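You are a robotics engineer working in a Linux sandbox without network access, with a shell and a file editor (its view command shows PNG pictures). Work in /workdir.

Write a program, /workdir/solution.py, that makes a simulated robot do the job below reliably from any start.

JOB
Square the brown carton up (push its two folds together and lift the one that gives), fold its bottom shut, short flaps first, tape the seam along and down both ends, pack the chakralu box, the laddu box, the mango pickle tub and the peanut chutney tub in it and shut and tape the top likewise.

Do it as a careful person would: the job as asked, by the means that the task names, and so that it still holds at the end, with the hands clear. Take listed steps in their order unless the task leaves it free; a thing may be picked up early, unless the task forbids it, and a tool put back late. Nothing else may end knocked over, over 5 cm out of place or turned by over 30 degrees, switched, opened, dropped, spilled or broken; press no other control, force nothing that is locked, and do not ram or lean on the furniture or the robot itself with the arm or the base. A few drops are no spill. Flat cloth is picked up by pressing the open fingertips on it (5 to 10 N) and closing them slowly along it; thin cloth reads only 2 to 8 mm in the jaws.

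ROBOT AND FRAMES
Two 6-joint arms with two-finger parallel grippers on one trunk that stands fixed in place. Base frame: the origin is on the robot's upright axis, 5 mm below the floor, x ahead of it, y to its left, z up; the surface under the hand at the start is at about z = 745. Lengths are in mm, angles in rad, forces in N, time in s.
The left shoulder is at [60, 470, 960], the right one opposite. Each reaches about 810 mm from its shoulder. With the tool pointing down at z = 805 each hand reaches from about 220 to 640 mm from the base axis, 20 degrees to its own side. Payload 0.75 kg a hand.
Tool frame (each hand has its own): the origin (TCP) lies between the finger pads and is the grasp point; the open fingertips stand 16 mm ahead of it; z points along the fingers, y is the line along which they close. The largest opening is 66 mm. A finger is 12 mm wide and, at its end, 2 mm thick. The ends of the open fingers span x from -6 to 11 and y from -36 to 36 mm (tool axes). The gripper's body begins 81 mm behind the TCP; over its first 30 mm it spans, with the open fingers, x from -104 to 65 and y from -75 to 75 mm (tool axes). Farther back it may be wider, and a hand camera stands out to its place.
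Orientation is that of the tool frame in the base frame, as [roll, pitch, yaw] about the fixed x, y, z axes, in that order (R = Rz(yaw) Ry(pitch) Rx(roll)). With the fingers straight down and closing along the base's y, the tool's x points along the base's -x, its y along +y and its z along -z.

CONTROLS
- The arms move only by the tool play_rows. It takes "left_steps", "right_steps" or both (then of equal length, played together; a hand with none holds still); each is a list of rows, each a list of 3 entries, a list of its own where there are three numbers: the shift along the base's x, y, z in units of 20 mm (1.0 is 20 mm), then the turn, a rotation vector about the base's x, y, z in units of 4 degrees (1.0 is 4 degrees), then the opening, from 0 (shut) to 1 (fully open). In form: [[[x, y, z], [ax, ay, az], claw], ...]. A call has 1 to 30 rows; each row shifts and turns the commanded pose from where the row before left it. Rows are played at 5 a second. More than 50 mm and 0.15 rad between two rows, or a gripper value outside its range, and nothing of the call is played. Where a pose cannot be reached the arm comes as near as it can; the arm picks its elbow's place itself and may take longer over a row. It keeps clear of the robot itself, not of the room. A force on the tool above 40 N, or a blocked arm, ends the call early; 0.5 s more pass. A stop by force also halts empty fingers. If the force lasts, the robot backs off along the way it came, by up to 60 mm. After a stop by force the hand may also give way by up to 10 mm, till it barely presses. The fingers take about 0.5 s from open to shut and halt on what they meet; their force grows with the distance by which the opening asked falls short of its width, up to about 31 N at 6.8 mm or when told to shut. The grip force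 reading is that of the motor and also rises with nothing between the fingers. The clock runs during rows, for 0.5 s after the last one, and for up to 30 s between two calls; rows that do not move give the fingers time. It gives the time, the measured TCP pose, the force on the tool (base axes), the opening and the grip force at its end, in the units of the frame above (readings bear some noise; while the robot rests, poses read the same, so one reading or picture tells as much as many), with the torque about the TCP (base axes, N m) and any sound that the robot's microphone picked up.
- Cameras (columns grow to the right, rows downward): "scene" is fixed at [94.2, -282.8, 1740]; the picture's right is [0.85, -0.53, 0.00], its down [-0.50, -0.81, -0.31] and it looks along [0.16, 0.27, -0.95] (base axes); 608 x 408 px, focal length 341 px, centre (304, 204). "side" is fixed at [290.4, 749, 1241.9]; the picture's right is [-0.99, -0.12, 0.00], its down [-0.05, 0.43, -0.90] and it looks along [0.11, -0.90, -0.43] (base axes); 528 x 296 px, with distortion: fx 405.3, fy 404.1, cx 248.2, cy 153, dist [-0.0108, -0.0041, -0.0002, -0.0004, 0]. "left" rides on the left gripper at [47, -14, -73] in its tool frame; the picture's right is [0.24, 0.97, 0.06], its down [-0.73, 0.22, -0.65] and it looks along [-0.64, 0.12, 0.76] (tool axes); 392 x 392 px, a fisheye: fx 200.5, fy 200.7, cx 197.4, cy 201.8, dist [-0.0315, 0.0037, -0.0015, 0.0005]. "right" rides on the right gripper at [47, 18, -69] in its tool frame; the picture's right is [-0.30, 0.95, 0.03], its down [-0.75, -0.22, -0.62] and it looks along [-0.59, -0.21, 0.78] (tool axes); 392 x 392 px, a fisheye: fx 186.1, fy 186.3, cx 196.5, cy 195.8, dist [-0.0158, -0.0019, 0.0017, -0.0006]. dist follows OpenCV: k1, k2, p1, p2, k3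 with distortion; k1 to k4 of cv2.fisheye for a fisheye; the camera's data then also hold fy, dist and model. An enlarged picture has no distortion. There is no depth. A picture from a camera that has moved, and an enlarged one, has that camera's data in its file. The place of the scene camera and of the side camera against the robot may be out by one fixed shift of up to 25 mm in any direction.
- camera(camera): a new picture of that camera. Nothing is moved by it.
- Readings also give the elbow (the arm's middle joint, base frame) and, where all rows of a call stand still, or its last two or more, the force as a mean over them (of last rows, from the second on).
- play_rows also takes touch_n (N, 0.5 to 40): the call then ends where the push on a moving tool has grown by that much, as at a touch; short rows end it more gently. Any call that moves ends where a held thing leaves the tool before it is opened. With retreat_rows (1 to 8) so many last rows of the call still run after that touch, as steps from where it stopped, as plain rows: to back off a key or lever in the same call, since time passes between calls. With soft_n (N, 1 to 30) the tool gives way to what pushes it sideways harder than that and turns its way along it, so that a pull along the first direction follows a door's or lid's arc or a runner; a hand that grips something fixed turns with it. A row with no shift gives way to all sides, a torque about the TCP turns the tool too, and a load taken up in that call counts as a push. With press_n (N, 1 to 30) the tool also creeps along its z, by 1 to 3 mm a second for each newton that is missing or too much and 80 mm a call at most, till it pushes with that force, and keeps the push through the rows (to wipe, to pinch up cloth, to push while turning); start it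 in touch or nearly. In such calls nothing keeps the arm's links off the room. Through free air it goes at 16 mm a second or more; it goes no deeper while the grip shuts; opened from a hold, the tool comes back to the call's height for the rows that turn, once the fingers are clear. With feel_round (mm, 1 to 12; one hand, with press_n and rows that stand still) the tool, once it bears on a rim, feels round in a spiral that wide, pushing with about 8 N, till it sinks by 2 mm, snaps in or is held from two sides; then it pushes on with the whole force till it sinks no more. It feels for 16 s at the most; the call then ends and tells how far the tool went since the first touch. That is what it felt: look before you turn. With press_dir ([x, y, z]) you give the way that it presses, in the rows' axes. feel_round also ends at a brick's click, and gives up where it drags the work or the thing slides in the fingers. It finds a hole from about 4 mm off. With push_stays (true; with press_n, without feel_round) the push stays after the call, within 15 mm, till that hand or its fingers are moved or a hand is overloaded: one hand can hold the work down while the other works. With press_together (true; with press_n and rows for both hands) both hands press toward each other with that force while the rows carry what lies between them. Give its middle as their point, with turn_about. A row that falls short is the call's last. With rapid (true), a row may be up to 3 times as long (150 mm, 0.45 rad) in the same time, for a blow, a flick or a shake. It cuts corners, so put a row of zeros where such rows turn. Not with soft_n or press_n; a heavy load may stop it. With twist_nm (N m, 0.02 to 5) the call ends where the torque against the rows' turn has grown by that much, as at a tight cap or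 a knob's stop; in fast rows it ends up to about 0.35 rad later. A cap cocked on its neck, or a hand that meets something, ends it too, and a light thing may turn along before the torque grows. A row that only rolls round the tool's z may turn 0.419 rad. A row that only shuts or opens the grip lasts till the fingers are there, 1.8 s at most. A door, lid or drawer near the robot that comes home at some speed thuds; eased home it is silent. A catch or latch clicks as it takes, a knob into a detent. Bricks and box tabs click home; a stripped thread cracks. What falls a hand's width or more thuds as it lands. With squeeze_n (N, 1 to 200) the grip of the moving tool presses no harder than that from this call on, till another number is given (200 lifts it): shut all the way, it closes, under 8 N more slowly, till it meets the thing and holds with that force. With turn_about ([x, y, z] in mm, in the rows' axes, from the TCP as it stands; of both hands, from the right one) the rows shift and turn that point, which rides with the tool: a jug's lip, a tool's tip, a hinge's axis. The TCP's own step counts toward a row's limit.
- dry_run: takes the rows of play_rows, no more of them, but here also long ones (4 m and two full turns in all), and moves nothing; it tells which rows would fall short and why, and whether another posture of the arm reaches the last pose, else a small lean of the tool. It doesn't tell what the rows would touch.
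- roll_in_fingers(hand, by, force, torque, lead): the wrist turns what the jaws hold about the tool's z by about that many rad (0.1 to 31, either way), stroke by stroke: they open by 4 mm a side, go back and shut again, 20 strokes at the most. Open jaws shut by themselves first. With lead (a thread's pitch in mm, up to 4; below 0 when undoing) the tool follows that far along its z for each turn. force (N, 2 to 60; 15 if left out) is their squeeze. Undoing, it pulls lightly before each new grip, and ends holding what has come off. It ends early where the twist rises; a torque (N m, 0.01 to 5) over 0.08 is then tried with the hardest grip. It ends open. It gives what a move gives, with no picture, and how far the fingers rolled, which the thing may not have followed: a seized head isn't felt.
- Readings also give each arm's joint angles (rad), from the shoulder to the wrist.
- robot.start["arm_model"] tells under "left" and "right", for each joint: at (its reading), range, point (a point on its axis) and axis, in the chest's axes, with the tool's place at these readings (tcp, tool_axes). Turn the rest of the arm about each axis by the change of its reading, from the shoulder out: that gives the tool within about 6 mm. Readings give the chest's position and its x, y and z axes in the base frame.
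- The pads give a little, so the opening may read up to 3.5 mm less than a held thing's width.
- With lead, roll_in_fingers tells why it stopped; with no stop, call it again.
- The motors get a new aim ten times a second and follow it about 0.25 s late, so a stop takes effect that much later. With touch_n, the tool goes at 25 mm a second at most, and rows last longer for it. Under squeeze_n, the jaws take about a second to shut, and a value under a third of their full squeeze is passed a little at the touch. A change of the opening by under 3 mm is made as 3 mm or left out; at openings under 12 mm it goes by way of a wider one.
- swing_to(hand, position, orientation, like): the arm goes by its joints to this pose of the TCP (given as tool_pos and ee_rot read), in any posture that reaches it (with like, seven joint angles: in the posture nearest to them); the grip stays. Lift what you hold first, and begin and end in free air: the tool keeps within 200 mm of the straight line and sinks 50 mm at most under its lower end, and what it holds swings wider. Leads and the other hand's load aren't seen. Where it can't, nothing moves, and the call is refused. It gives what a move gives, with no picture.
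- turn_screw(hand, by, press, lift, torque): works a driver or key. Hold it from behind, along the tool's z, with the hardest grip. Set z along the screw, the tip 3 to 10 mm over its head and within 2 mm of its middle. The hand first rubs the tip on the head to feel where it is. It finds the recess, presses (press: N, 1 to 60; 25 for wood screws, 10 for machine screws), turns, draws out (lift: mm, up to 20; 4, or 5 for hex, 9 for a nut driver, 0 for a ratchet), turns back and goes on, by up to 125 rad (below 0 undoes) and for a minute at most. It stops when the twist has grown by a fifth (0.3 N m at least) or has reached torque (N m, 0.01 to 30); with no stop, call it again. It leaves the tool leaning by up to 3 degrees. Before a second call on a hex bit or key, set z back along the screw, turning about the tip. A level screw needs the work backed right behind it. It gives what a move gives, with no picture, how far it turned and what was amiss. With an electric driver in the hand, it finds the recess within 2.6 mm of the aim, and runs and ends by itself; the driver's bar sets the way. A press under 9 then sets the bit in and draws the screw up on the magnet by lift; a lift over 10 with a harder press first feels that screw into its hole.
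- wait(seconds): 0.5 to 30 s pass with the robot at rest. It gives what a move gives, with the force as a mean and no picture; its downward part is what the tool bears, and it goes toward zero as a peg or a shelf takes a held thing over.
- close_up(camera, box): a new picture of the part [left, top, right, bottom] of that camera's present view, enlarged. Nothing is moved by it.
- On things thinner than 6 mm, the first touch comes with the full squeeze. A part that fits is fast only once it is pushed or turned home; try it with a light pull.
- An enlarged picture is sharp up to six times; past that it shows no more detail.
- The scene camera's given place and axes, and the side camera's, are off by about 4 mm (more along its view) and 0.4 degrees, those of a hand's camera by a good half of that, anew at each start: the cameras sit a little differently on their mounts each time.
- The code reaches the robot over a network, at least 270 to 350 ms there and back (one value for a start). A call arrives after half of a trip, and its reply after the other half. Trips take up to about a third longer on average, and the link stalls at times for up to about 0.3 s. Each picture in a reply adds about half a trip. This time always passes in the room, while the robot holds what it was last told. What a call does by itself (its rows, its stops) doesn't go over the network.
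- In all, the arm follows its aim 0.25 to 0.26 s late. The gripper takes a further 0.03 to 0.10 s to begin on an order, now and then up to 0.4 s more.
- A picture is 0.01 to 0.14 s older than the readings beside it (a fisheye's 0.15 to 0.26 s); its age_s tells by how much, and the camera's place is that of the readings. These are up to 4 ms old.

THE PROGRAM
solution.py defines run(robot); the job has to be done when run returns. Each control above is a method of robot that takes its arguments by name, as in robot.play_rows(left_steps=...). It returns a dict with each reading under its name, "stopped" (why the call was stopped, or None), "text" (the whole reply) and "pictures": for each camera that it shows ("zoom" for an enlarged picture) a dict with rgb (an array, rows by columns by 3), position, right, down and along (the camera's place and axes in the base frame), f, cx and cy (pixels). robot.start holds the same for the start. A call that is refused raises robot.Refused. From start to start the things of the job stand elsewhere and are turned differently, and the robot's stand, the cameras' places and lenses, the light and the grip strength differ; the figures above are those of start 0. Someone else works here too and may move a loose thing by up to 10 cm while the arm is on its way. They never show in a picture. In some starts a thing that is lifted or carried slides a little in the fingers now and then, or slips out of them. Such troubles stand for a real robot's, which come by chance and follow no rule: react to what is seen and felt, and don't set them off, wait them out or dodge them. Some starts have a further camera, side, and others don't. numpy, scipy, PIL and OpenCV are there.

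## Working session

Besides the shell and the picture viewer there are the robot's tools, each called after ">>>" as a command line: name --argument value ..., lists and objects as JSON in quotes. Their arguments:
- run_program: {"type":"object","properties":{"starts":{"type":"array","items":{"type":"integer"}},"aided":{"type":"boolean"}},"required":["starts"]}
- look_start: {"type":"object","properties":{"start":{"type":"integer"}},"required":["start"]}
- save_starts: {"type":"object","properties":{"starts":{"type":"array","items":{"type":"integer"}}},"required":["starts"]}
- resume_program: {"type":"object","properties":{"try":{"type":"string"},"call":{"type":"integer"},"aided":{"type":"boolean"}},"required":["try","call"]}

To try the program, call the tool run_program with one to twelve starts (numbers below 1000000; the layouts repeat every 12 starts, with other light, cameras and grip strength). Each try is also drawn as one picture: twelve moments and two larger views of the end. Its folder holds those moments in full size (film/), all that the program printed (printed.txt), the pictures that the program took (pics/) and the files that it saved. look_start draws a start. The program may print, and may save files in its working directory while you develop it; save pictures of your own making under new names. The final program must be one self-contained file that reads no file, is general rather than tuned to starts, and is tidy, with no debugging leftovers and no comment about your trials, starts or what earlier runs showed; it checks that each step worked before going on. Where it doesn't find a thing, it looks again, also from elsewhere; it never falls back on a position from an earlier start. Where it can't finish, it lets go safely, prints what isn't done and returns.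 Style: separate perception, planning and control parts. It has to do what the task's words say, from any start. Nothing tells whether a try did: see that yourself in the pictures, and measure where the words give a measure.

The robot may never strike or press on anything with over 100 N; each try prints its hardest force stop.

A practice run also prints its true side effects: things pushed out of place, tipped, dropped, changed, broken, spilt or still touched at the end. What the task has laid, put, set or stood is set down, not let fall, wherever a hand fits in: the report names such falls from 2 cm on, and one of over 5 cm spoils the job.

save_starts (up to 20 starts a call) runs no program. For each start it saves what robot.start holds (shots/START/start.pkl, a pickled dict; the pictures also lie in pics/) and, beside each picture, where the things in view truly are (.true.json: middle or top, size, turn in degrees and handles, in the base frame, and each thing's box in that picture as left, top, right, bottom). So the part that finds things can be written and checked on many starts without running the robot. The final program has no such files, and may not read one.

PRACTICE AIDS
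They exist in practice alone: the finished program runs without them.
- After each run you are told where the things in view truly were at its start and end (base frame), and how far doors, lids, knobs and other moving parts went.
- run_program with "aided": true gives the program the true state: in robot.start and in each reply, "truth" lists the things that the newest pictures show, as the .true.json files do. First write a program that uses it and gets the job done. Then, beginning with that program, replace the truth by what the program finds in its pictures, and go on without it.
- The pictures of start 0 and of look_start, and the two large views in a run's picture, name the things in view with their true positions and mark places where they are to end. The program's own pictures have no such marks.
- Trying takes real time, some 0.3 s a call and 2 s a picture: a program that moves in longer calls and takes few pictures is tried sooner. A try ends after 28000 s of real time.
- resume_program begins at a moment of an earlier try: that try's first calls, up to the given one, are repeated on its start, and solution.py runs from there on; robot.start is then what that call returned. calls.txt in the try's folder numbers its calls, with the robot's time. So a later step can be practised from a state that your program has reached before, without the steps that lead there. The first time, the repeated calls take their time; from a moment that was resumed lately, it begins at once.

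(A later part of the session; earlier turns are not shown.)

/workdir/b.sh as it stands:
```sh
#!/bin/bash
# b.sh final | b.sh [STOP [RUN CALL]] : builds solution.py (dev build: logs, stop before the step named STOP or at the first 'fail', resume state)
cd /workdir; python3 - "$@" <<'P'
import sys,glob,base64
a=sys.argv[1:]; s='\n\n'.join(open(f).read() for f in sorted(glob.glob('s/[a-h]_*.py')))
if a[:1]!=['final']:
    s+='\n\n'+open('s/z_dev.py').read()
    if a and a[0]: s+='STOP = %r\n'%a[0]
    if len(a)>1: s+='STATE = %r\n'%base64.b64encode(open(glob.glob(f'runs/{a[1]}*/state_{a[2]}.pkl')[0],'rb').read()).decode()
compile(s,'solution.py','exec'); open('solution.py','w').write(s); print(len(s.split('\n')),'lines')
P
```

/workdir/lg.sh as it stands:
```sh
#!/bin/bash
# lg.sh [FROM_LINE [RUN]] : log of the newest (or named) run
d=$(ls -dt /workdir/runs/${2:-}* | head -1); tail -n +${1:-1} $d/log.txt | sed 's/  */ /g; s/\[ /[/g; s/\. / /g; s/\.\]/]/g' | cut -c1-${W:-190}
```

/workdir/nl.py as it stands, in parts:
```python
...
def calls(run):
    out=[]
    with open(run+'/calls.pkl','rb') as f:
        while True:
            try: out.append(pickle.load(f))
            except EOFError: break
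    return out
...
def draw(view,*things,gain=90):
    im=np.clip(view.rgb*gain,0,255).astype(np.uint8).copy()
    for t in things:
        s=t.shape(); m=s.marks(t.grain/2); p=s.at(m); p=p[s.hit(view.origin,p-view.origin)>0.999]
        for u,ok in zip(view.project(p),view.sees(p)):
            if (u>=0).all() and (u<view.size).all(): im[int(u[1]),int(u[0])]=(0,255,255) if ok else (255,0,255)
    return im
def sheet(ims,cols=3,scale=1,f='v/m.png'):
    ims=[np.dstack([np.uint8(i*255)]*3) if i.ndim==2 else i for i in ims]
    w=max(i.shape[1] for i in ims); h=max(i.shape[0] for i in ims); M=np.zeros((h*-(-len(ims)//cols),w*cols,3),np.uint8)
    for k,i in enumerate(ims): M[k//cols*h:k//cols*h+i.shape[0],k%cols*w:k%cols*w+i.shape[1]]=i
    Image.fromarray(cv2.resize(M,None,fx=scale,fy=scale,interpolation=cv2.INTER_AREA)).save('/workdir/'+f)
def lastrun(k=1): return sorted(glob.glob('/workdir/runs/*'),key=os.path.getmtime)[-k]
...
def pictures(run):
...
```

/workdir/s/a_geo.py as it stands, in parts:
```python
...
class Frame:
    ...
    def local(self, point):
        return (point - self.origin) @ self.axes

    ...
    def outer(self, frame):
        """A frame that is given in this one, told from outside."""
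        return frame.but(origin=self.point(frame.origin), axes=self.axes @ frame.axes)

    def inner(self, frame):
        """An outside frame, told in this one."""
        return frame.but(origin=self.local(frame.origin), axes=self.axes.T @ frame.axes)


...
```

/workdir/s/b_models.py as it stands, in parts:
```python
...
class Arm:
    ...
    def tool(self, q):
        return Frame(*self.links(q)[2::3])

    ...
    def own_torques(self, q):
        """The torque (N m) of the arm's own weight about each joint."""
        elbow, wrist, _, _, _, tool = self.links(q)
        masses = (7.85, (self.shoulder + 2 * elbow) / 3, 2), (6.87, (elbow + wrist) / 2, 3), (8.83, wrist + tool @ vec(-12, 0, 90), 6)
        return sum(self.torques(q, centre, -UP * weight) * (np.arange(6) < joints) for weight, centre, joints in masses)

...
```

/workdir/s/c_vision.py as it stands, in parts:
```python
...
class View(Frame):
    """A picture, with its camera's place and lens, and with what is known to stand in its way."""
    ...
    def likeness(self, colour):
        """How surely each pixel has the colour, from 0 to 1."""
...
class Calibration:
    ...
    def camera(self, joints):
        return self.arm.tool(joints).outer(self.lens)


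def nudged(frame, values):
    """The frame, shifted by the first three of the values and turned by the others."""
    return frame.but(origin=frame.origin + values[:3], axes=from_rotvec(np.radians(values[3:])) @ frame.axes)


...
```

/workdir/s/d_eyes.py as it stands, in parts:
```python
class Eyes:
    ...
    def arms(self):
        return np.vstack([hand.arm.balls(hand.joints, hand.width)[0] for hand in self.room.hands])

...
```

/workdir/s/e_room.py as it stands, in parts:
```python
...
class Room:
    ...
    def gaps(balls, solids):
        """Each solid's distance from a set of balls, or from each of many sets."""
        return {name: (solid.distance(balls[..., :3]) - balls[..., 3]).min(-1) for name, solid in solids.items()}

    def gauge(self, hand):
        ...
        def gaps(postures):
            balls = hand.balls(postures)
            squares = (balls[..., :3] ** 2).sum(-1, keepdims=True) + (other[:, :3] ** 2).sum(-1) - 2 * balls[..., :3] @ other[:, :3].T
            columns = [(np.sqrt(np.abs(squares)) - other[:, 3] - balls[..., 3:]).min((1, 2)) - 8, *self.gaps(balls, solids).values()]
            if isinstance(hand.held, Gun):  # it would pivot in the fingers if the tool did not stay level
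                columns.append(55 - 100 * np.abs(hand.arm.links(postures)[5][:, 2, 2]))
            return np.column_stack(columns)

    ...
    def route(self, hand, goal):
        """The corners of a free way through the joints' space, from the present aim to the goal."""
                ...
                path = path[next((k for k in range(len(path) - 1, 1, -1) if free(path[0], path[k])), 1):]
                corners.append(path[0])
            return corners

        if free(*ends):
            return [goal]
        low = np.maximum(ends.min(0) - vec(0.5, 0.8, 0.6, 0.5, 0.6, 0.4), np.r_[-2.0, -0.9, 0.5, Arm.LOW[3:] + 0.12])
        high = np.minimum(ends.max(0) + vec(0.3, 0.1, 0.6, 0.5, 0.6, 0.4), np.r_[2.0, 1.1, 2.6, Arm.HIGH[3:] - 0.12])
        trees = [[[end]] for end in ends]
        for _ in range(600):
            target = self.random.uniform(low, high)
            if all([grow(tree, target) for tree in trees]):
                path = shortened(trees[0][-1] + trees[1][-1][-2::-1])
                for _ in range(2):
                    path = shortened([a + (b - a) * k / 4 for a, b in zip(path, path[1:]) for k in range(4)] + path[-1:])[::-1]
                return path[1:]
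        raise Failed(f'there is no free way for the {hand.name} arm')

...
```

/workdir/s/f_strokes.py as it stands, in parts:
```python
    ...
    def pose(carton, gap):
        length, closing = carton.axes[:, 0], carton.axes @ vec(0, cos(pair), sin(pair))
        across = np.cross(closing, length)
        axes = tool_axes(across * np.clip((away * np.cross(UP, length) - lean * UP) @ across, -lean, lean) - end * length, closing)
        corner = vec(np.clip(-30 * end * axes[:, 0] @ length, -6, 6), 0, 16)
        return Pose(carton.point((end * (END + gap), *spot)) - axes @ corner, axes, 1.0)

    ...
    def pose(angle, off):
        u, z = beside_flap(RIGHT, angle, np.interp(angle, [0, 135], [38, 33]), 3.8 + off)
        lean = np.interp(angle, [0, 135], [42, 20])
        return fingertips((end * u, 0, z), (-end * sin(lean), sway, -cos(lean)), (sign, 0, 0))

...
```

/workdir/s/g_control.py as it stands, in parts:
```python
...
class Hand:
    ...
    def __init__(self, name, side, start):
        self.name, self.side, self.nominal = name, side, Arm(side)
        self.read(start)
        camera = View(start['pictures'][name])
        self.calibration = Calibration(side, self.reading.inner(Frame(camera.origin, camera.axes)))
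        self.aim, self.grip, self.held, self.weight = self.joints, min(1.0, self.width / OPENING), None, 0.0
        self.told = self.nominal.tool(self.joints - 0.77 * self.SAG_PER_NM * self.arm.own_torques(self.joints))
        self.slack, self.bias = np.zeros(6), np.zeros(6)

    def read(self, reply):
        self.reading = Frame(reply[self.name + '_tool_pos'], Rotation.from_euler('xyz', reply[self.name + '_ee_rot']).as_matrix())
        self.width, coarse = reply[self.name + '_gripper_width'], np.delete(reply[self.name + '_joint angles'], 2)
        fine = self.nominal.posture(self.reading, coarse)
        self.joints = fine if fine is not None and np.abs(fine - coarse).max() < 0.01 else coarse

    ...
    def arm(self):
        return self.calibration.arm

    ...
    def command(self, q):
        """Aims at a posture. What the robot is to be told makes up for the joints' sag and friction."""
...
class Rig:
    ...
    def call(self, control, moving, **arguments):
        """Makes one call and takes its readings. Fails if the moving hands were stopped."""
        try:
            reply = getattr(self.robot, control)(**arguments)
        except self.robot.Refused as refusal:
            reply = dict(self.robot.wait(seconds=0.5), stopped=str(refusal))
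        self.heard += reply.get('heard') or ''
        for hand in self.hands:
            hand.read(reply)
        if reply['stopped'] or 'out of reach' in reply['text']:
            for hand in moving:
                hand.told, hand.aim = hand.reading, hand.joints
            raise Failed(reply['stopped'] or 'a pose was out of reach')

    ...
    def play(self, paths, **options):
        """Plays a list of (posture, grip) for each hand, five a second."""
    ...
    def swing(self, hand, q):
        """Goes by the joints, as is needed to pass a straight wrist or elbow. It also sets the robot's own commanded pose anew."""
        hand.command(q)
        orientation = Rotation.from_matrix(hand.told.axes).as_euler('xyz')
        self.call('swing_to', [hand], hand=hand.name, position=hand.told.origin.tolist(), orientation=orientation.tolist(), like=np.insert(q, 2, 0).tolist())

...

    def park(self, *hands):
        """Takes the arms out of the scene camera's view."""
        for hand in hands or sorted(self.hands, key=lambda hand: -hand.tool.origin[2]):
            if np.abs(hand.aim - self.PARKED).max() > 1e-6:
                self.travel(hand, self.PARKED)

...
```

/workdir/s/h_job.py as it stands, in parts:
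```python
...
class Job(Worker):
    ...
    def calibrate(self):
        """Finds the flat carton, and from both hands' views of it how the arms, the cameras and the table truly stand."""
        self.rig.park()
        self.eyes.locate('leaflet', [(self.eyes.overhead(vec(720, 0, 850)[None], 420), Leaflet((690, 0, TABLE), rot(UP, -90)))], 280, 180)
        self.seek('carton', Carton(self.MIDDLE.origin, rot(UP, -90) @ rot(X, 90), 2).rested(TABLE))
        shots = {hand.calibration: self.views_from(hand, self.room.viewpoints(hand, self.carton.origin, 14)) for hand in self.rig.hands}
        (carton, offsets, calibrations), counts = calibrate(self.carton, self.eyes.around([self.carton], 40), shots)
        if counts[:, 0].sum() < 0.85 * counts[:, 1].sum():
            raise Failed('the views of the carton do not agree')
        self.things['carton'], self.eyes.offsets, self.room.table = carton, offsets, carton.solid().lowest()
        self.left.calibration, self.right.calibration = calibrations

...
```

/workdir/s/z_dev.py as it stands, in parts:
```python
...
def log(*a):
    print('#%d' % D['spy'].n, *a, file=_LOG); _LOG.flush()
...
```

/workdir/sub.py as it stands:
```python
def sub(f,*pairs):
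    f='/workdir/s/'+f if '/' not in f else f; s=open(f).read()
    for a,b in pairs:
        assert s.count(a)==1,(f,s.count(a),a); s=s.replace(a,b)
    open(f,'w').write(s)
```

>>> resume_program --try "077_start11" --call 160 --aided true

```text
start 11: the program ran to its end; ended at 769 s after 141 calls; force stops 0; side effects: parcel back bottom is still touched; parcel front bottom is still touched; parcel gun is still touched; picture: runs/078_start11/film.png
truly, at the start (base frame, mm): brown carton middle [446.0, 51.0, 744.0], turned -79.0 degrees; chakralu box middle [569.0, 262.0, 762.0], turned -157.0 degrees; brown carton inside top [402.0, 43.0, 820.0], turned -79.0 degrees; laddu box middle [435.0, 315.0, 760.0], turned -155.0 degrees; mango pickle tub middle [531.0, -264.0, 761.0], turned -56.0 degrees; peanut chutney tub middle [350.0, -313.0, 761.0], turned -83.0 degrees; brown carton back bottom flap middle [386.0, -113.0, 753.0], turned to 0.0 degrees (shut 90.0, open 0.0); brown carton back wall middle [474.0, -96.0, 753.0], turned to 178.0 degrees (shut 90.0, open 0.0); brown carton left bottom flap middle [356.0, 70.0, 750.0], turned to 0.0 degrees (shut 90.0, open 0.0); brown carton front bottom flap middle [359.0, 35.0, 744.0], turned to 0.0 degrees (shut 90.0, open 0.0); brown carton left wall middle [440.0, 85.0, 750.0], turned to 2.0 degrees (shut 90.0, open 0.0); brown carton back top flap middle [561.0, -80.0, 753.0], turned to 0.0 degrees (shut 90.0, open 0.0); brown carton left top flap middle [523.0, 101.0, 750.0], turned to 0.0 degrees (shut 90.0, open 0.0); brown carton front top flap middle [533.0, 67.0, 744.0], turned to 0.0 degrees (shut 90.0, open 0.0); red tape gun middle [482.0, -432.0, 771.0], turned -3.0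 degrees
truly, at the end (base frame, mm): brown carton middle [348.0, -103.0, 868.0], turned -54.0 degrees; chakralu box middle [569.0, 262.0, 762.0], turned -157.0 degrees; brown carton inside top [410.0, -58.0, 913.0], turned -54.0 degrees; laddu box middle [435.0, 315.0, 760.0], turned -155.0 degrees; mango pickle tub middle [595.0, -264.0, 761.0], turned -56.0 degrees; peanut chutney tub middle [350.0, -313.0, 761.0], turned -83.0 degrees; brown carton left bottom flap middle [367.0, 1.0, 915.0], turned to 90.0 degrees (shut 90.0, open 0.0); brown carton left wall middle [345.0, 32.0, 868.0], turned to 89.8 degrees (shut 90.0, open 0.0); brown carton front bottom flap middle [379.0, -81.0, 919.0], turned to 90.3 degrees (shut 90.0, open 0.0); brown carton back bottom flap middle [442.0, -35.0, 919.0], turned to 90.3 degrees (shut 90.0, open 0.0); red tape gun middle [609.0, -280.0, 918.0], turned 91.0 degrees; brown carton back wall middle [473.0, -13.0, 868.0], turned to 90.2 degrees (shut 90.0, open 0.0); brown carton right bottom flap middle [454.0, -117.0, 915.0], turned to 90.0 degrees (shut 90.0, open 0.0); brown carton left top flap middle [345.0, 32.0, 783.0], turned to 0.0 degrees (shut 90.0, open 0.0); brown carton back top flap middle [472.0, -13.0, 779.0], turned to 1.6 degrees (shut 90.0, open 0.0); brown carton front top flap middle [349.0, -103.0, 779.0], turned to 1.1 degrees (shut 90.0, open 0.0)
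truly, parts that move: brown carton back bottom flap turns from 90 (shut) to 0 (open) degrees: 0 at the start, 0 to 90.6 on the way, 90.3 at the end; brown carton back wall turns from 90 (shut) to 0 (open) degrees: 178 at the start, 45 to 178 on the way, 90.2 at the end; brown carton left bottom flap turns from 90 (shut) to 0 (open) degrees: 0 at the start, 0 to 132.8 on the way, 90 at the end; brown carton front bottom flap turns from 90 (shut) to 0 (open) degrees: 0 at the start, -1 to 90.3 on the way, 90.3 at the end; brown carton left wall turns from 90 (shut) to 0 (open) degrees: 2 at the start, 2 to 135 on the way, 89.8 at the end; brown carton back top flap turns from 90 (shut) to 0 (open) degrees: 0 at the start, -1.5 to 4.3 on the way, 1.6 at the end; brown carton left top flap turns from 90 (shut) to 0 (open) degrees: 0 at the start, 0 to 0 on the way, 0 at the end; brown carton front top flap turns from 90 (shut) to 0 (open) degrees: 0 at the start, -0.7 to 1.7 on the way, 1.1 at the end
Trying to tape the bottom: the tape gun has turned in the fingers.
```

```bash
cd /workdir && ./lg.sh
```

```text
#160 == fold the bottom's short flaps t 336.3 wall 0 cpu 0
#166 at ['press', 'carry', 'leave'] r 0.33 l 0.35
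#167 press r [9 -10 -0.7] F18 w66 l [7.6 9.7 -1.5] F24 w66 | c [470 -13 820] -80 90 tip -0 sk 90 [0, 0, 0, 0]
#169 carry r [10.8 -14.4 2.3] F16 w66 l [1.3 3.3 1.5] F25 w66 | c [419 -33 868] -69 0 tip -0 sk 87 [0, 0, 0, 0]
#170 leave r [-0.9 1.3 -0.4] F14 w66 l [0.7 -0.7 1.7] F12 w66 | c [416 -29 868] -69 0 tip -0 sk 88 [0, 0, 0, 0]
#171 see carton [420.4 -29 868.8] -68.5 roll 0 skew 88 | err [4.9 0.4 0.8] 0.2 roll 0 tip -0 skew 88 [[0, 0, 0, 0], [-1, 0, 0, 0]] [247, 292] r40
#182 at ['press', 'carry', 'leave'] r 0.19 l 0.35
#183 press r [8.8 -13.4 -0.6] F22 w66 l [0.5 4.9 -1.1] F28 w66 | c [420 -32 868] -68 0 tip -0 sk 89 [0, 0, 0, 0]
#184 carry r [10.1 -15.1 0.2] F17 w66 l [-2.3 0.9 -0.8] F6 w66 | c [411 -61 868] -56 0 tip 0 sk 88 [0, 0, 0, 0]
#185 leave r [-2.1 1.1 -1 ] F17 w66 l [-0.7 -1.6 0.8] F12 w66 | c [407 -56 868] -56 0 tip 0 sk 89 [0, 0, 0, 0]
#186 see carton [411.4 -55.1 868.8] -55.4 roll 0 skew 89 | err [4.9 0.9 0.8] 0.1 roll 0 tip 0 skew 89 [[0, 0, 0, 0], [-1, 0, 0, 0]] [252, 300] r40
#199 at ['fold', 'leave'] l 0.35 r 0.30
#201 fold l [3.5 0.6 6.1] F9 w0 r [-4.8 1.7 5.3] F8 w0 | c [408 -56 868] -55 0 tip -0 sk 89 [0, 130, 0, 130]
#203 leave l [-0.2 1.7 1.6] F13 w0 r [-0.4 -0.2 -0.8] F6 w0 | c [408 -57 868] -56 0 tip 0 sk 89 [0, 80, 0, 80]
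#211 see carton [412.8 -56 868.8] -55.5 roll 0 skew 89 [224, 260] r40
#212 flap_angles [80, 78]
#212 == fold the bottom's far flap t 500.5 wall 122 cpu 2
#218 at ['fold', 'leave'] l 0.25 r 0.18
#219 lower r [-0.4 0.8 -0.2] F5 w59 | c [408 -57 868] -56 0 tip 0 sk 89 [0, 80, 0, 80]
#220 wedge r [-0.3 2.2 7.4] F18 w57 | c [410 -55 868] -56 0 tip 0 sk 89 [-1, 98, 0, 96]
#224 fold l [4.3 0.6 17.3] F12 w0 | c [409 -55 868] -55 0 tip -0 sk 89 [-1, 97, 91, 95]
#226 leave r [-0.3 -0.1 -1 ] F18 w27 | c [409 -55 868] -55 0 tip 0 sk 89 [-1, 92, 90, 91]
#228 leave l [-1.1 0.9 0.2] F7 w0 | c [409 -55 868] -55 0 tip -0 sk 89 [-1, 88, 53, 86]
#234 see carton [413.1 -55 868.8] -55.0 roll 0 skew 89 [239, 274] r40
#235 flap_angles [54]
#235 == fold the bottom's near flap t 592.0 wall 193 cpu 2
#240 at ['touch', 'fold', 'leave'] r 0.35 l 0.35
#241 touch r [-0.2 -0 -0.3] F10 w66 l [0.5 1.9 2 ] F16 w0 | c [410 -55 868] -56 0 tip 0 sk 89 [-1, 88, 53, 86]
#253 leave r [-0.5 -0.8 -0.7] F12 w66 l [-0.4 1.5 -1 ] F14 w0 | c [409 -58 868] -54 0 tip 0 sk 90 [53, 88, 52, 88]
#258 see carton [413 -57.7 868.8] -53.4 roll 0 skew 90 [190, 253] r40
#259 flap_angles [52]
#259 == tape the bottom t 673.3 wall 259 cpu 3
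#262 at ['over', 'reach', 'lift'] r 0.08
#264 see tape [489.3 -431.2 771.3] -2.5 | err [7.3 0.8 0.3] 0.5 tilt 0 [112, 126] r20
#265 over r [-1.4 -0.5 0.4] F6 w47
#267 reach r [0.4 0.2 -0.5] F5 w47
#270 lift r [0.4 0.1 -0.9] F6 w22
#271 carry r [0.8 -0.5 -0.9] F8 w22
#274 leave r [0.8 0.8 -0.2] F8 w47
#277 see tape [489.3 -430.3 771.3] -17.0 | err [7.3 -1.3 0.3] -0.0 tilt 0 [151, 171] r40
#280 at ['over', 'reach', 'lift'] r {'carton': 7, 'table': 5} 0.21
#282 see tape [486.5 -429 771.3] -17.4 | err [4.5 -0 0.3] -0.4 tilt 0 [136, 151] r20
#283 over r [-0.1 -1.2 0.6] F5 w47
#284 reach r [-0.9 -0.4 0.1] F6 w47
#288 lift r [-1.2 -0.9 -1.7] F17 w20
#297 at ['right end', 'first half', 'second half'] r 0.35 l 0.26
#298 hold l [11.1 -1.7 47.7] F27 w33 | c [411 -58 868] -54 0 tip 0 sk 90 [90, 90, 90, 90]
#299 see carton [414.8 -57.4 868.8] -53.9 roll 0 skew 90 | err [4.2 0.6 0.7] -0.0 roll 0 tip 0 skew 90 [[90, 90, 90, 90], [1, -1, 2, 0]] [129, 170] r25
#301 held gun [-7.9 0.6 2.1 0 -6.1 -0.3] [[27, 181]]
#301 !! FAILED <run_path>.Failed: the tape gun has turned in the fingers
#301 == end t 766.7 wall 333
```

```bash
cd /workdir && cat > st.py <<'P'
# offline: load the newest state of a run and rebuild the Eyes' views for given calls
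from nl import *
import nl, io
class U(pickle.Unpickler):
    def persistent_load(s,k): return None if k=='robot' else getattr(nl,k,None)
def state(run,call=None):
    ns=sorted(int(f.split('_')[-1][:-4]) for f in glob.glob(run+'/state_*.pkl')); n=max(x for x in ns if call is None or x<=call)
    return U(open(f'{run}/state_{n}.pkl','rb')).load()
def R(n): return glob.glob(f'/workdir/runs/{n}*')[0]
def seen(run,job,call):
    n,cam,p,last,T=next(x for x in pictures(run) if x[0]==call)
    for h in job.rig.hands: h.read(last)
    v=View(dict(p,rgb=np.array(Image.open(p['file']).convert('RGB'))),job.eyes.greys[cam])
    if cam=='scene': return nudged(v,job.eyes.offsets).but(balls=job.eyes.arms()),T
    h=job.rig.hands[cam=='right']; c=h.calibration.camera(h.joints)
    return v.but(origin=c.origin,axes=c.axes,balls=job.eyes.arms()),T
P
cat > t1.py <<'P'
from st import *
run=R('078'); job,_,conv=state(run); vs=[seen(run,job,n)[0] for n in(300,301)]
g=job.right.tool.outer(GUN_GRASP.inner(Gun(BASE.origin,BASE.axes))); print(g.origin,seen(run,job,301)[1].get('red tape gun'))
sheet([draw(v,g) for v in vs]+[v.likeness('warm') for v in vs],2,0.8)
P
python3 t1.py
```

```text
[ 594.2 -297.1  925.7] {'name': 'red tape gun', 'centre': [609.0, -280.0, 918.0], 'size': [307.0, 125.0, 58.0], 'yaw': 91.0, 'tilt': 112, 'foot_top_z': [781.0, 1056.0], 'handles': [[603.0, -353.0, 979.0]]}
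```

View /workdir/v/m.png

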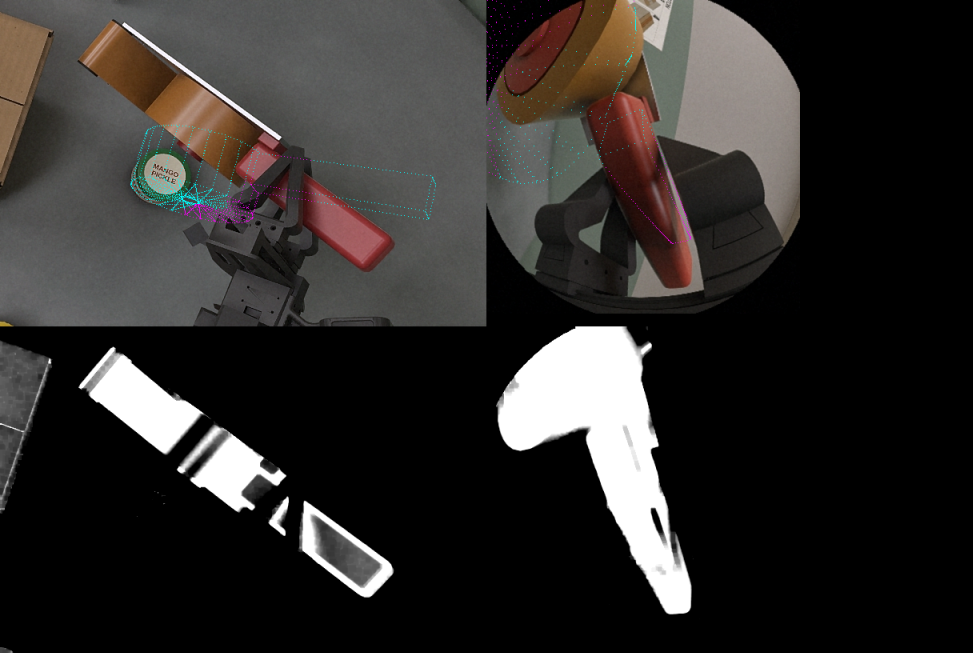

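```bash
cd /workdir && cat > tg.py <<'P'
# tg.py A B [RUN]: per call, the true gun (handle->centre direction) in the tool's frame
from st import *
a,b=int(sys.argv[1]),int(sys.argv[2]); run=R(sys.argv[3]) if len(sys.argv)>3 else lastrun(); job,_,conv=state(run,a); h=job.right
for n,name,kw,r in calls(run):
    if a<=n<=b and 'left_tool_pos' in r and ('right_steps' in kw or kw.get('hand')=='right'):
        h.read(r); T={t['name']:t for t in r.get('truth') or []}; g=T.get('red tape gun'); out=[]
        if g:
            c,p=(h.tool.local(np.array(x)+conv[0]) for x in(g['centre'],g['handles'][0])); d=c-p
            out=['pivot %.0f spin %.0f'%(math.degrees(math.atan2(d[2],d[0]))+8,math.degrees(math.asin(d[1]/np.linalg.norm(d)))+10.7),p.round()]
        print(n,name[:5],len(kw.get('right_steps',[])),np.degrees(h.joints).round().astype(int),h.tool.origin.round(),'up',h.tool.axes[2].round(2).tolist(),'w%.1f'%h.width,r['right_grasp_force'],*out,r.get('heard') or '')
P
python3 tg.py 284 297
```

```text
Traceback (most recent call last):
  File "/workdir/tg.py", line 8, in <module>
    c,p=(h.tool.local(np.array(x)+conv[0]) for x in(g['centre'],g['handles'][0])); d=c-p
    ^^^
  File "/workdir/tg.py", line 8, in <genexpr>
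    c,p=(h.tool.local(np.array(x)+conv[0]) for x in(g['centre'],g['handles'][0])); d=c-p
                                  ~~~~^^^
TypeError: 'NoneType' object is not subscriptable
```

```bash
cd /workdir && sed -i 's/+conv\[0\])/+(conv[0] if conv else vec(5,0,0.5)))/' tg.py && python3 tg.py 284 297
```

```text
284 play_ 7 [   5   30  110    4   49 -162] [ 427. -429.  763.] up [-0.14, 0.0, -0.99] w46.6 0.1 pivot 0 spin -0 [-36.   0.  -3.] 
285 play_ 3 [   5   30  110    4   48 -162] [ 427. -430.  763.] up [-0.14, 0.0, -0.99] w20.0 32.9 pivot 0 spin 0 [-36.  -0.  -3.] 
287 play_ 14 [  22   39   90  -30   91 -148] [ 429. -429.  835.] up [-0.32, 0.67, -0.67] w20.0 33.0 pivot 3 spin -0 [-35.  -2.  -6.] 
288 play_ 14 [  35   42  102  -68  110 -145] [ 427. -429.  911.] up [-0.35, 0.93, 0.05] w20.0 32.6 pivot 1 spin -1 [-34.  -2.  -7.] 
289 play_ 17 [ 37  10 107 -79  58 -86] [ 525. -327. 1031.] up [0.89, 0.21, -0.4] w20.0 32.8 pivot 1 spin -0 [-38.   1.  -5.] 
290 play_ 17 [ 33   9  91 -60  16 -16] [ 576. -186. 1135.] up [-0.2, -0.93, -0.3] w20.0 32.4 pivot 2 spin 0 [-33.   2.  -6.] 
291 play_ 1 [ 32  10  93 -58  11 -11] [ 580. -185. 1119.] up [-0.32, -0.9, -0.31] w20.0 32.9 pivot 1 spin -0 [-33.   2.  -6.] 
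292 swing 0 [ 24  17  99 -50 -12  17] [ 601. -197. 1044.] up [-0.85, -0.44, -0.29] w20.0 32.0 pivot 28 spin 3 [-21.  -2. -24.] 
293 play_ 12 [  8  31 111 -27 -58  68] [ 621. -319.  974.] up [-0.61, 0.79, 0.08] w19.6 31.7 pivot 31 spin 3 [-22.  -7. -27.] 
```

```bash
cd /workdir && grep -n -i "singular\|swing" src/*.py | cut -c1-220 | head -20; python3 - <<'P'
from st import *
for run in ('078',):
    t=0; last=None
    for n,name,kw,r in calls(R(run)):
        if name=='swing_to':
            h=kw['hand']; print(n,'dt %.1f'%(r['t']-t),np.degrees(np.delete(np.array(r[h+'_joint angles'])-last[h+'_joint angles'],2)).round(),[l for l in r['text'].split('\n') if not l.startswith(('left_','right_','chest','t:'))])
        if 't' in r: t=r['t']; last=r
P
```

```text
src/ctl.py:129:    def swing(self, goals, rate=6.0):
src/ctl.py:156:        self.read(self.robot.swing_to(hand=hand.name, position=p.tolist(), orientation=Rotation.from_matrix(R).as_euler('xyz').tolist(), like=np.insert(q - hand.offset, 2, 0.0).tolist()))
src/e_gun.py:30:    via[4] = 0.25; rig.move({Rt: Rt.place(via)}); log(np.degrees(Rt.aim)); rig.leap(Rt, via * vec(1, 1, 1, 1, -1, 1)); rig.swing({Rt: goal})
164 dt 1.6 [ 11.  17.  -3.  -7. -28. -15.] []
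173 dt 1.7 [-13. -16.   3.  10.  29.  -5.] []
180 dt 1.7 [ 14.  16.  -2.  -8. -29.   4.] []
188 dt 1.7 [-20. -17.   1.   1.  30.  -2.] []
196 dt 1.7 [  9.  16. -14. -22. -30.  -9.] []
208 dt 1.7 [-11. -15.  13.  29.  30.   3.] []
292 dt 1.5 [ -8.   7.   6.   9. -23.  28.] []
295 dt 1.6 [ 20.  16.  -8. -22. -25.  20.] []
```

```bash
cd /workdir
cat > x/sing.py <<'P'
def _do(self):
    rig, h = self.rig, self.right
    rig.park()
    rig.swing(h, np.radians([10, -10, 100, -60, 20, -30]))
    for a, b, n in (([10, -10, 100, -60, 15, -30], [10, -10, 100, -60, -15, -30], 9), ([10, -10, 100, -60, 15, -30], [10, -10, 100, -60, -15, -30], 10),
                    ([10, -10, 100, -60, 15, -30], [2, -3, 106, -50, -15, 0], 9), ([10, -10, 100, -20, 15, -30], [22, 5, 97, -28, -15, -45], 6)):
        for p, q in ((a, b), (b, a)):
            p, q = np.radians(p), np.radians(q)
            if np.abs(h.joints - p).max() > 0.1: rig.swing(h, p)
            t = D['spy'].last['t']
            try: rig.play({h: [(x, 1.0) for x in np.linspace(p, q, n + 1)[1:]]})
            except Failed as e: log(e)
            log(np.degrees(q), np.degrees(h.joints - q), 'dt %.1f of %.1f' % (D['spy'].last['t'] - t, n / 5 + 0.9))
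Job.do = _do
P
./b.sh fail; cat x/sing.py >> solution.py
```

```text
1847 lines
```

>>> run_program --starts '[11]' --aided true

```text
start 11: the program ran to its end; ended at 37 s after 12 calls; force stops 0; side effects: none; picture: runs/079_start11/film.png
truly, at the start (base frame, mm): brown carton middle [446.0, 51.0, 744.0], turned -79.0 degrees; chakralu box middle [569.0, 262.0, 762.0], turned -157.0 degrees; brown carton inside top [402.0, 43.0, 820.0], turned -79.0 degrees; laddu box middle [435.0, 315.0, 760.0], turned -155.0 degrees; mango pickle tub middle [531.0, -264.0, 761.0], turned -56.0 degrees; peanut chutney tub middle [350.0, -313.0, 761.0], turned -83.0 degrees; brown carton back bottom flap middle [386.0, -113.0, 753.0], turned to 0.0 degrees (shut 90.0, open 0.0); brown carton back wall middle [474.0, -96.0, 753.0], turned to 178.0 degrees (shut 90.0, open 0.0); brown carton left bottom flap middle [356.0, 70.0, 750.0], turned to 0.0 degrees (shut 90.0, open 0.0); brown carton front bottom flap middle [359.0, 35.0, 744.0], turned to 0.0 degrees (shut 90.0, open 0.0); brown carton left wall middle [440.0, 85.0, 750.0], turned to 2.0 degrees (shut 90.0, open 0.0); brown carton back top flap middle [561.0, -80.0, 753.0], turned to 0.0 degrees (shut 90.0, open 0.0); brown carton left top flap middle [523.0, 101.0, 750.0], turned to 0.0 degrees (shut 90.0, open 0.0); brown carton front top flap middle [533.0, 67.0, 744.0], turned to 0.0 degrees (shut 90.0, open 0.0); red tape gun middle [482.0, -432.0, 771.0], turned -3.0 degrees
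truly, at the end (base frame, mm): brown carton middle [446.0, 51.0, 744.0], turned -79.0 degrees; chakralu box middle [569.0, 262.0, 762.0], turned -157.0 degrees; brown carton inside top [402.0, 43.0, 820.0], turned -79.0 degrees; laddu box middle [435.0, 315.0, 760.0], turned -155.0 degrees; mango pickle tub middle [531.0, -264.0, 761.0], turned -56.0 degrees; peanut chutney tub middle [350.0, -313.0, 761.0], turned -83.0 degrees
truly, parts that move: brown carton back bottom flap turns from 90 (shut) to 0 (open) degrees: 0 at the start, 0 to 0 on the way, 0 at the end; brown carton back wall turns from 90 (shut) to 0 (open) degrees: 178 at the start, 178 to 178 on the way, 178 at the end; brown carton left bottom flap turns from 90 (shut) to 0 (open) degrees: 0 at the start, 0 to 0 on the way, 0 at the end; brown carton front bottom flap turns from 90 (shut) to 0 (open) degrees: 0 at the start, 0 to 0 on the way, 0 at the end; brown carton left wall turns from 90 (shut) to 0 (open) degrees: 2 at the start, 2 to 2 on the way, 2 at the end; brown carton back top flap turns from 90 (shut) to 0 (open) degrees: 0 at the start, 0 to 0 on the way, 0 at the end; brown carton left top flap turns from 90 (shut) to 0 (open) degrees: 0 at the start, 0 to 0 on the way, 0 at the end; brown carton front top flap turns from 90 (shut) to 0 (open) degrees: 0 at the start, 0 to 0 on the way, 0 at the end
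```

```bash
cd /workdir && ./lg.sh
```

```text
#4 [10 -10 100 -60 -15 -30] [0.1 0.2 -0.3 1 -0.1 -1.4] dt 2.7 of 2.7
#5 [10 -10 100 -60 15 -30] [0.2 0.2 -0.3 -0.8 -0.4 0.3] dt 2.6 of 2.7
#6 [10 -10 100 -60 -15 -30] [0.2 0.3 -0.4 0.2 0.2 -0.3] dt 3.0 of 2.9
#7 [10 -10 100 -60 15 -30] [0.2 0.3 -0.4 -1 0 0.7] dt 3.1 of 2.9
#8 [2 -3 106 -50 -15 0] [0.2 0.1 -0.2 0.5 0.3 -0.5] dt 2.6 of 2.7
#9 [10 -10 100 -60 15 -30] [-0.1 0.2 -0.2 1 -0.2 -1 ] dt 2.7 of 2.7
#11 [22 5 97 -28 -15 -45] [0.1 -0.1 0.1 1 -0 -1 ] dt 2.0 of 2.1
#12 [10 -10 100 -20 15 -30] [0 0.2 -0.1 0.2 -0.1 -0.5] dt 2.0 of 2.1
#12 == end t 36.5 wall 18
```

```bash
cd /workdir && python3 - <<'P'
from nl import *
for i in sorted(int(os.path.basename(d)) for d in glob.glob('shots/*')):
    s=pickle.load(open(f'shots/{i}/start.pkl','rb'))
    print(i,*[np.degrees(np.delete(s[h+'_joint angles'],2)).round().astype(int).tolist() for h in('left','right')],'side' in s['pictures'])
P
```

```text
0 [54, 28, 60, 0, 92, 54] [22, 13, 85, 0, 83, 22] True
1 [50, 8, 84, 0, 89, 50] [52, 18, 79, 0, 84, 52] True
2 [52, 18, 80, 0, 83, 52] [52, 15, 80, 0, 86, 51] True
3 [55, 32, 59, 0, 90, 55] [23, 3, 88, 0, 89, 23] True
4 [41, 10, 83, 0, 87, 41] [52, 15, 71, 0, 95, 51] True
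5 [60, 11, 75, 0, 95, 60] [52, 17, 79, 0, 85, 52] True
6 [41, 9, 89, 0, 83, 41] [51, 13, 85, 0, 83, 51] True
7 [51, 13, 81, 0, 87, 51] [61, 19, 67, 0, 95, 61] True
8 [41, 11, 85, 0, 84, 41] [53, 21, 66, 0, 94, 53] True
9 [44, 20, 79, 0, 81, 44] [42, 13, 90, 0, 78, 41] True
10 [52, 18, 79, 0, 83, 52] [50, 8, 81, 0, 92, 50] True
11 [51, 14, 77, 0, 91, 51] [51, 14, 84, 0, 82, 51] True
```

```bash
cd /workdir
python3 - <<'P'
from sub import sub
s=open('s/g_control.py').read()
a=s.index('    def swing(self'); b=s.index('    def park(')
s=s[:a]+'''    def settle(self, hand):
        """Gives the robot the present aim outright; rows only tell it steps from there."""
        hand.command(hand.aim)
        position, orientation = hand.told.origin.tolist(), Rotation.from_matrix(hand.told.axes).as_euler('xyz').tolist()
        self.call('swing_to', [hand], hand=hand.name, position=position, orientation=orientation, like=np.insert(hand.aim, 2, 0).tolist())

    def travel(self, hand, goal, grip=None):
        """Takes one arm to a posture by a free way. Its jaws are set while it is parked."""
        if grip not in (None, hand.grip):
            self.park(hand)
            hand.grip = grip
        hand.bias, corners, path = np.zeros(6), [hand.aim] + self.room.route(hand, goal), []
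        for a, b in zip(corners, corners[1:]):
            strides = math.ceil(np.degrees(np.abs(b - a) * vec(1.8, 1.8, 1.4, 1, 1, 1)).max() / (4 if hand.held else 6))
            shares = np.cumsum([0.3, 0.65] + [1] * strides + [0.65, 0.3] if hand.held else [1] * strides + [0.5])
            path += [(a + (b - a) * share, hand.grip) for share in shares / shares[-1]]
        self.play({hand: path})

'''+s[b:]
open('s/g_control.py','w').write(s)
sub('g_control.py',("""        self.told = self.nominal.tool(self.joints - 0.77 * self.SAG_PER_NM * self.arm.own_torques(self.joints))
        self.slack, self.bias = np.zeros(6), np.zeros(6)
""","""        self.told, self.slack, self.bias = self.reading, np.zeros(6), np.zeros(6)
"""),
("""        if reply['stopped'] or 'out of reach' in reply['text']:
""","""        if reply['stopped'] or 'out of reach' in reply['text'] or any(np.abs(hand.joints - hand.aim).max() > 0.6 for hand in moving):
"""),("'a pose was out of reach')","'an arm did not get where it was sent')"))
sub('h_job.py',('''table truly stand."""
        self.rig.park()
''','''table truly stand."""
        for hand in self.rig.hands:
            self.rig.settle(hand)
        self.rig.park()
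'''))
sub('e_room.py',("55 - 100 *","40 - 100 *"))
P
(python3 fk.py 11 0 1 4 5| cut -c1-170) > /tmp/a.txt & python3 fk.py 6 7 8 9 10| cut -c1-170; wait; cat /tmp/a.txt
```

```text
== layout 6
   shifted chakralu box [493. 277.] [538. 355.] 0 for square the carton up
   shifted mango pickle tub [ 349. -254.] [ 394. -332.] 0 for square the carton up
   tape the bottom ['over', 'reach'] r {'table': 5} ease 0.17 [412. -54.] -56 0 0s
   shifted tape gun [ 550. -310.] [ 610. -310.] 0 for turn the carton over
   shifted laddu box [307. 266.] [307. 326.] 0 for pack the chakralu box
   shifted tape gun [ 610. -310.] [ 610. -310.] -15 for tape the top
   tape the top ['over', 'reach'] r {'table': 5} ease 0.22 [412. -54.] -56 0 0s
   shifted tape gun [ 610. -310.] [ 550. -310.] 15 for put the tape gun back
    calls 526 robot time 1778 cpu 15
== layout 7
   shifted chakralu box [352. 273.] [397. 351.] 0 for square the carton up
   tape the bottom ['over', 'reach'] r {'table': 5} ease 0.28 [412. -54.] -56 0 0s
   tape the top ['over', 'reach'] r {'table': 5} ease 0.28 [412. -54.] -56 0 0s
Trying to tape the top: there is no free way for the right arm.
FAILED    calls 439 robot time 1534 cpu 12
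== layout 8
   shifted chakralu box [411. 295.] [489. 250.] 0 for square the carton up
   shifted peanut chutney tub [ 447. -258.] [ 492. -336.] 0 for square the carton up
   shifted peanut chutney tub [ 492. -336.] [ 432. -336.] 0 for tape the bottom
   shifted tape gun [ 678. -332.] [ 618. -436.] 15 for tape the bottom
   tape the bottom ['over', 'reach'] r {'table': 5} ease 0.25 [412. -54.] -56 0 0s
   fold the top's short flaps ['press', 'carry'] r  ease 0.25 l {'stand': 4} ease 0.34 [407. -80.] -94 0 0s
   tape the top ['over', 'reach'] r {'table': 5} ease 0.25 [412. -54.] -56 0 0s
   tape the top ['right end', 'first half'] r {'stand': 2} ease 0.24 l  ease 0.21 [412. -54.] -56 0 0s
   shifted tape gun [ 618. -436.] [ 678. -332.] -15 for put the tape gun back
    calls 515 robot time 1744 cpu 36
== layout 9
   shifted chakralu box [312. 256.] [312. 376.] 0 for square the carton up
   shifted tape gun [ 560. -366.] [ 560. -366.] 30 for tape the bottom
   tape the bottom ['over', 'reach'] r {'table': 5} ease 0.27 [412. -54.] -56 0 0s
   tape the top ['over', 'reach'] r {'table': 5} ease 0.27 [412. -54.] -56 0 0s
   shifted tape gun [ 560. -366.] [ 560. -366.] -30 for put the tape gun back
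    calls 488 robot time 1701 cpu 16
== layout 10
   shifted chakralu box [413. 253.] [413. 313.] 0 for square the carton up
   shifted peanut chutney tub [ 430. -307.] [ 580. -307.] 0 for square the carton up
   shifted tape gun [ 673. -446.] [ 643. -446.] -15 for tape the bottom
   tape the bottom ['over', 'reach'] r {'table': 5} ease 0.10 [412. -54.] -56 0 0s
   tape the top ['over', 'reach'] r {'table': 5} ease 0.10 [412. -54.] -56 0 0s
   shifted tape gun [ 643. -446.] [ 673. -446.] 15 for put the tape gun back
    calls 511 robot time 1743 cpu 23
== layout 11
   shifted mango pickle tub [ 531. -264.] [ 591. -264.] 0 for square the carton up
   shifted tape gun [ 482. -432.] [ 482. -432.] -15 for tape the bottom
   tape the bottom ['over', 'reach'] r {'table': 5} ease 0.25 [412. -54.] -56 0 0s
   tape the top ['over', 'reach'] r {'table': 5} ease 0.25 [412. -54.] -56 0 0s
   shifted tape gun [ 482. -432.] [ 482. -432.] 15 for put the tape gun back
    calls 495 robot time 1697 cpu 15
== layout 0
   shifted peanut chutney tub [ 361. -332.] [ 413. -362.] 0 for square the carton up
   shifted laddu box [318. 220.] [348. 272.] 0 for turn the carton over
   shifted laddu box [348. 272.] [438. 272.] 0 for pack the chakralu box
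    calls 495 robot time 1703 cpu 14
== layout 1
   shifted laddu box [387. 285.] [361. 300.] 0 for square the carton up
   shifted tape gun [ 700. -401.] [ 648. -371.] 15 for tape the bottom
   tape the bottom ['over', 'reach'] r {'table': 5} ease 0.11 [412. -54.] -56 0 0s
   shifted laddu box [361. 300.] [361. 330.] 0 for pack the chakralu box
   tape the top ['over', 'reach'] r {'table': 5} ease 0.11 [412. -54.] -56 0 0s
   shifted tape gun [ 648. -371.] [ 700. -401.] -15 for put the tape gun back
    calls 504 robot time 1723 cpu 24
== layout 4
   shifted chakralu box [255. 243.] [345. 399.] 0 for square the carton up
   shifted tape gun [ 542. -364.] [ 542. -364.] 15 for tape the bottom
   pack the chakralu box ['press', 'carry'] r  ease 0.35 l {'laddu': 4} ease 0.35 [415. -30.] -70 0 0s
   shifted tape gun [ 542. -364.] [ 542. -364.] -15 for put the tape gun back
    calls 493 robot time 1714 cpu 12
== layout 5
   shifted chakralu box [428. 282.] [503. 412.] 0 for square the carton up
   shifted tape gun [ 726. -307.] [ 636. -307.] -30 for tape the bottom
   tape the bottom ['over', 'reach'] r {'table': 5} ease 0.12 [412. -54.] -56 0 0s
   shifted peanut chutney tub [ 465. -295.] [ 435. -347.] 0 for turn the carton over
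   tape the top ['over', 'reach'] r {'table': 5} ease 0.12 [412. -54.] -56 0 0s
   shifted tape gun [ 636. -307.] [ 726. -307.] 30 for put the tape gun back
    calls 507 robot time 1733 cpu 31
```

```bash
cd /workdir && python3 - <<'P'
from sub import sub
sub('e_room.py',("""        trees = [[[end]] for end in ends]
        for _ in range(600):
            target = self.random.uniform(low, high)
""","""        trees, batches = [[[end]] for end in ends], self.random.uniform(low, high, (150, 40, 6))
        for target in (posture for batch in batches for posture in batch[gaps(batch).min(1) > self.MARGIN]):
"""))
P
python3 fk.py 7 | cut -c1-170; ./b.sh fail 078 259
```

```text
== layout 7
   shifted chakralu box [352. 273.] [397. 351.] 0 for square the carton up
   tape the bottom ['over', 'reach'] r {'table': 5} ease 0.28 [412. -54.] -56 0 0s
   tape the top ['over', 'reach'] r {'table': 5} ease 0.28 [412. -54.] -56 0 0s
    calls 485 robot time 1734 cpu 10
1838 lines
```

>>> resume_program --try "078_start11" --call 259 --aided true

```text
start 11: the program ran to its end; ended at 839 s after 65 calls; force stops 0; side effects: parcel gun is still touched; picture: runs/080_start11/film.png
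truly, at the start (base frame, mm): brown carton middle [446.0, 51.0, 744.0], turned -79.0 degrees; chakralu box middle [569.0, 262.0, 762.0], turned -157.0 degrees; brown carton inside top [402.0, 43.0, 820.0], turned -79.0 degrees; laddu box middle [435.0, 315.0, 760.0], turned -155.0 degrees; mango pickle tub middle [531.0, -264.0, 761.0], turned -56.0 degrees; peanut chutney tub middle [350.0, -313.0, 761.0], turned -83.0 degrees; brown carton back bottom flap middle [386.0, -113.0, 753.0], turned to 0.0 degrees (shut 90.0, open 0.0); brown carton back wall middle [474.0, -96.0, 753.0], turned to 178.0 degrees (shut 90.0, open 0.0); brown carton left bottom flap middle [356.0, 70.0, 750.0], turned to 0.0 degrees (shut 90.0, open 0.0); brown carton front bottom flap middle [359.0, 35.0, 744.0], turned to 0.0 degrees (shut 90.0, open 0.0); brown carton left wall middle [440.0, 85.0, 750.0], turned to 2.0 degrees (shut 90.0, open 0.0); brown carton back top flap middle [561.0, -80.0, 753.0], turned to 0.0 degrees (shut 90.0, open 0.0); brown carton left top flap middle [523.0, 101.0, 750.0], turned to 0.0 degrees (shut 90.0, open 0.0); brown carton front top flap middle [533.0, 67.0, 744.0], turned to 0.0 degrees (shut 90.0, open 0.0); red tape gun middle [482.0, -432.0, 771.0], turned -3.0 degrees
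truly, at the end (base frame, mm): brown carton middle [347.0, -103.0, 868.0], turned -54.0 degrees; chakralu box middle [569.0, 262.0, 762.0], turned -157.0 degrees; laddu box middle [435.0, 315.0, 760.0], turned -155.0 degrees; peanut chutney tub middle [350.0, -313.0, 761.0], turned -83.0 degrees; red tape gun middle [586.0, -297.0, 919.0], turned 124.0 degrees; brown carton right wall middle [475.0, -148.0, 868.0], turned to 89.5 degrees (shut 90.0, open 0.0); brown carton right bottom flap middle [453.0, -117.0, 917.0], turned to 87.5 degrees (shut 90.0, open 0.0); brown carton back bottom flap middle [447.0, -31.0, 942.0], turned to 52.5 degrees (shut 90.0, open 0.0); brown carton front bottom flap middle [371.0, -85.0, 942.0], turned to 53.1 degrees (shut 90.0, open 0.0); brown carton back wall middle [471.0, -13.0, 868.0], turned to 90.5 degrees (shut 90.0, open 0.0); brown carton back top flap middle [470.0, -14.0, 779.0], turned to 1.9 degrees (shut 90.0, open 0.0); brown carton front top flap middle [347.0, -103.0, 779.0], turned to 1.0 degrees (shut 90.0, open 0.0); brown carton left bottom flap middle [365.0, 1.0, 917.0], turned to 87.5 degrees (shut 90.0, open 0.0)
truly, parts that move: brown carton back bottom flap turns from 90 (shut) to 0 (open) degrees: 0 at the start, 0 to 90.6 on the way, 52.5 at the end; brown carton back wall turns from 90 (shut) to 0 (open) degrees: 178 at the start, 90.4 to 178 on the way, 90.5 at the end; brown carton left bottom flap turns from 90 (shut) to 0 (open) degrees: 0 at the start, 0 to 132.8 on the way, 87.5 at the end; brown carton front bottom flap turns from 90 (shut) to 0 (open) degrees: 0 at the start, -1 to 90.3 on the way, 53.1 at the end; brown carton left wall turns from 90 (shut) to 0 (open) degrees: 2 at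 the start, 2 to 89.7 on the way, 89.5 at the end; brown carton back top flap turns from 90 (shut) to 0 (open) degrees: 0 at the start, -1.5 to 4.3 on the way, 1.9 at the end; brown carton left top flap turns from 90 (shut) to 0 (open) degrees: 0 at the start, 0 to 0 on the way, 0 at the end; brown carton front top flap turns from 90 (shut) to 0 (open) degrees: 0 at the start, -0.7 to 1.7 on the way, 1 at the end
Trying to tape the bottom: an arm did not get where it was sent.
```

```bash
cd /workdir && ./lg.sh 10
```

```text
#279 at ['over', 'reach', 'lift'] r {'table': 5} 0.21
#281 see tape [486.2 -429.6 771.3] -17.1 | err [4.2 0.4 0.3] -0.1 tilt 0 [100, 113] r20
#282 over r [-0.3 -0.6 0.4] F4 w47
#283 reach r [-0.9 0.1 0.4] F4 w47
#287 lift r [-1.1 -0.3 -1.3] F16 w20
#293 moved_things ['mango pickle tub']
#294 see mango pickle tub NOT FOUND [0, 64] r40
#295 see mango pickle tub NOT FOUND [0, 32] r150
#303 see mango pickle tub NOT FOUND [0, 0] r260
#303 see mango pickle tub NOT FOUND None r260
#310 see mango pickle tub NOT FOUND [0, 61] r260
#323 see mango pickle tub NOT FOUND [0, 0] r260
#324 play_rows left hand out of reach, approached as far as the arm can: row 7 (row 7: the arm would meet the robot's body; short by 6.0 mm and 0.017 rad)
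#324 !! FAILED <run_path>.Failed: an arm did not get where it was sent
#324 == end t 838.9 wall 138
```

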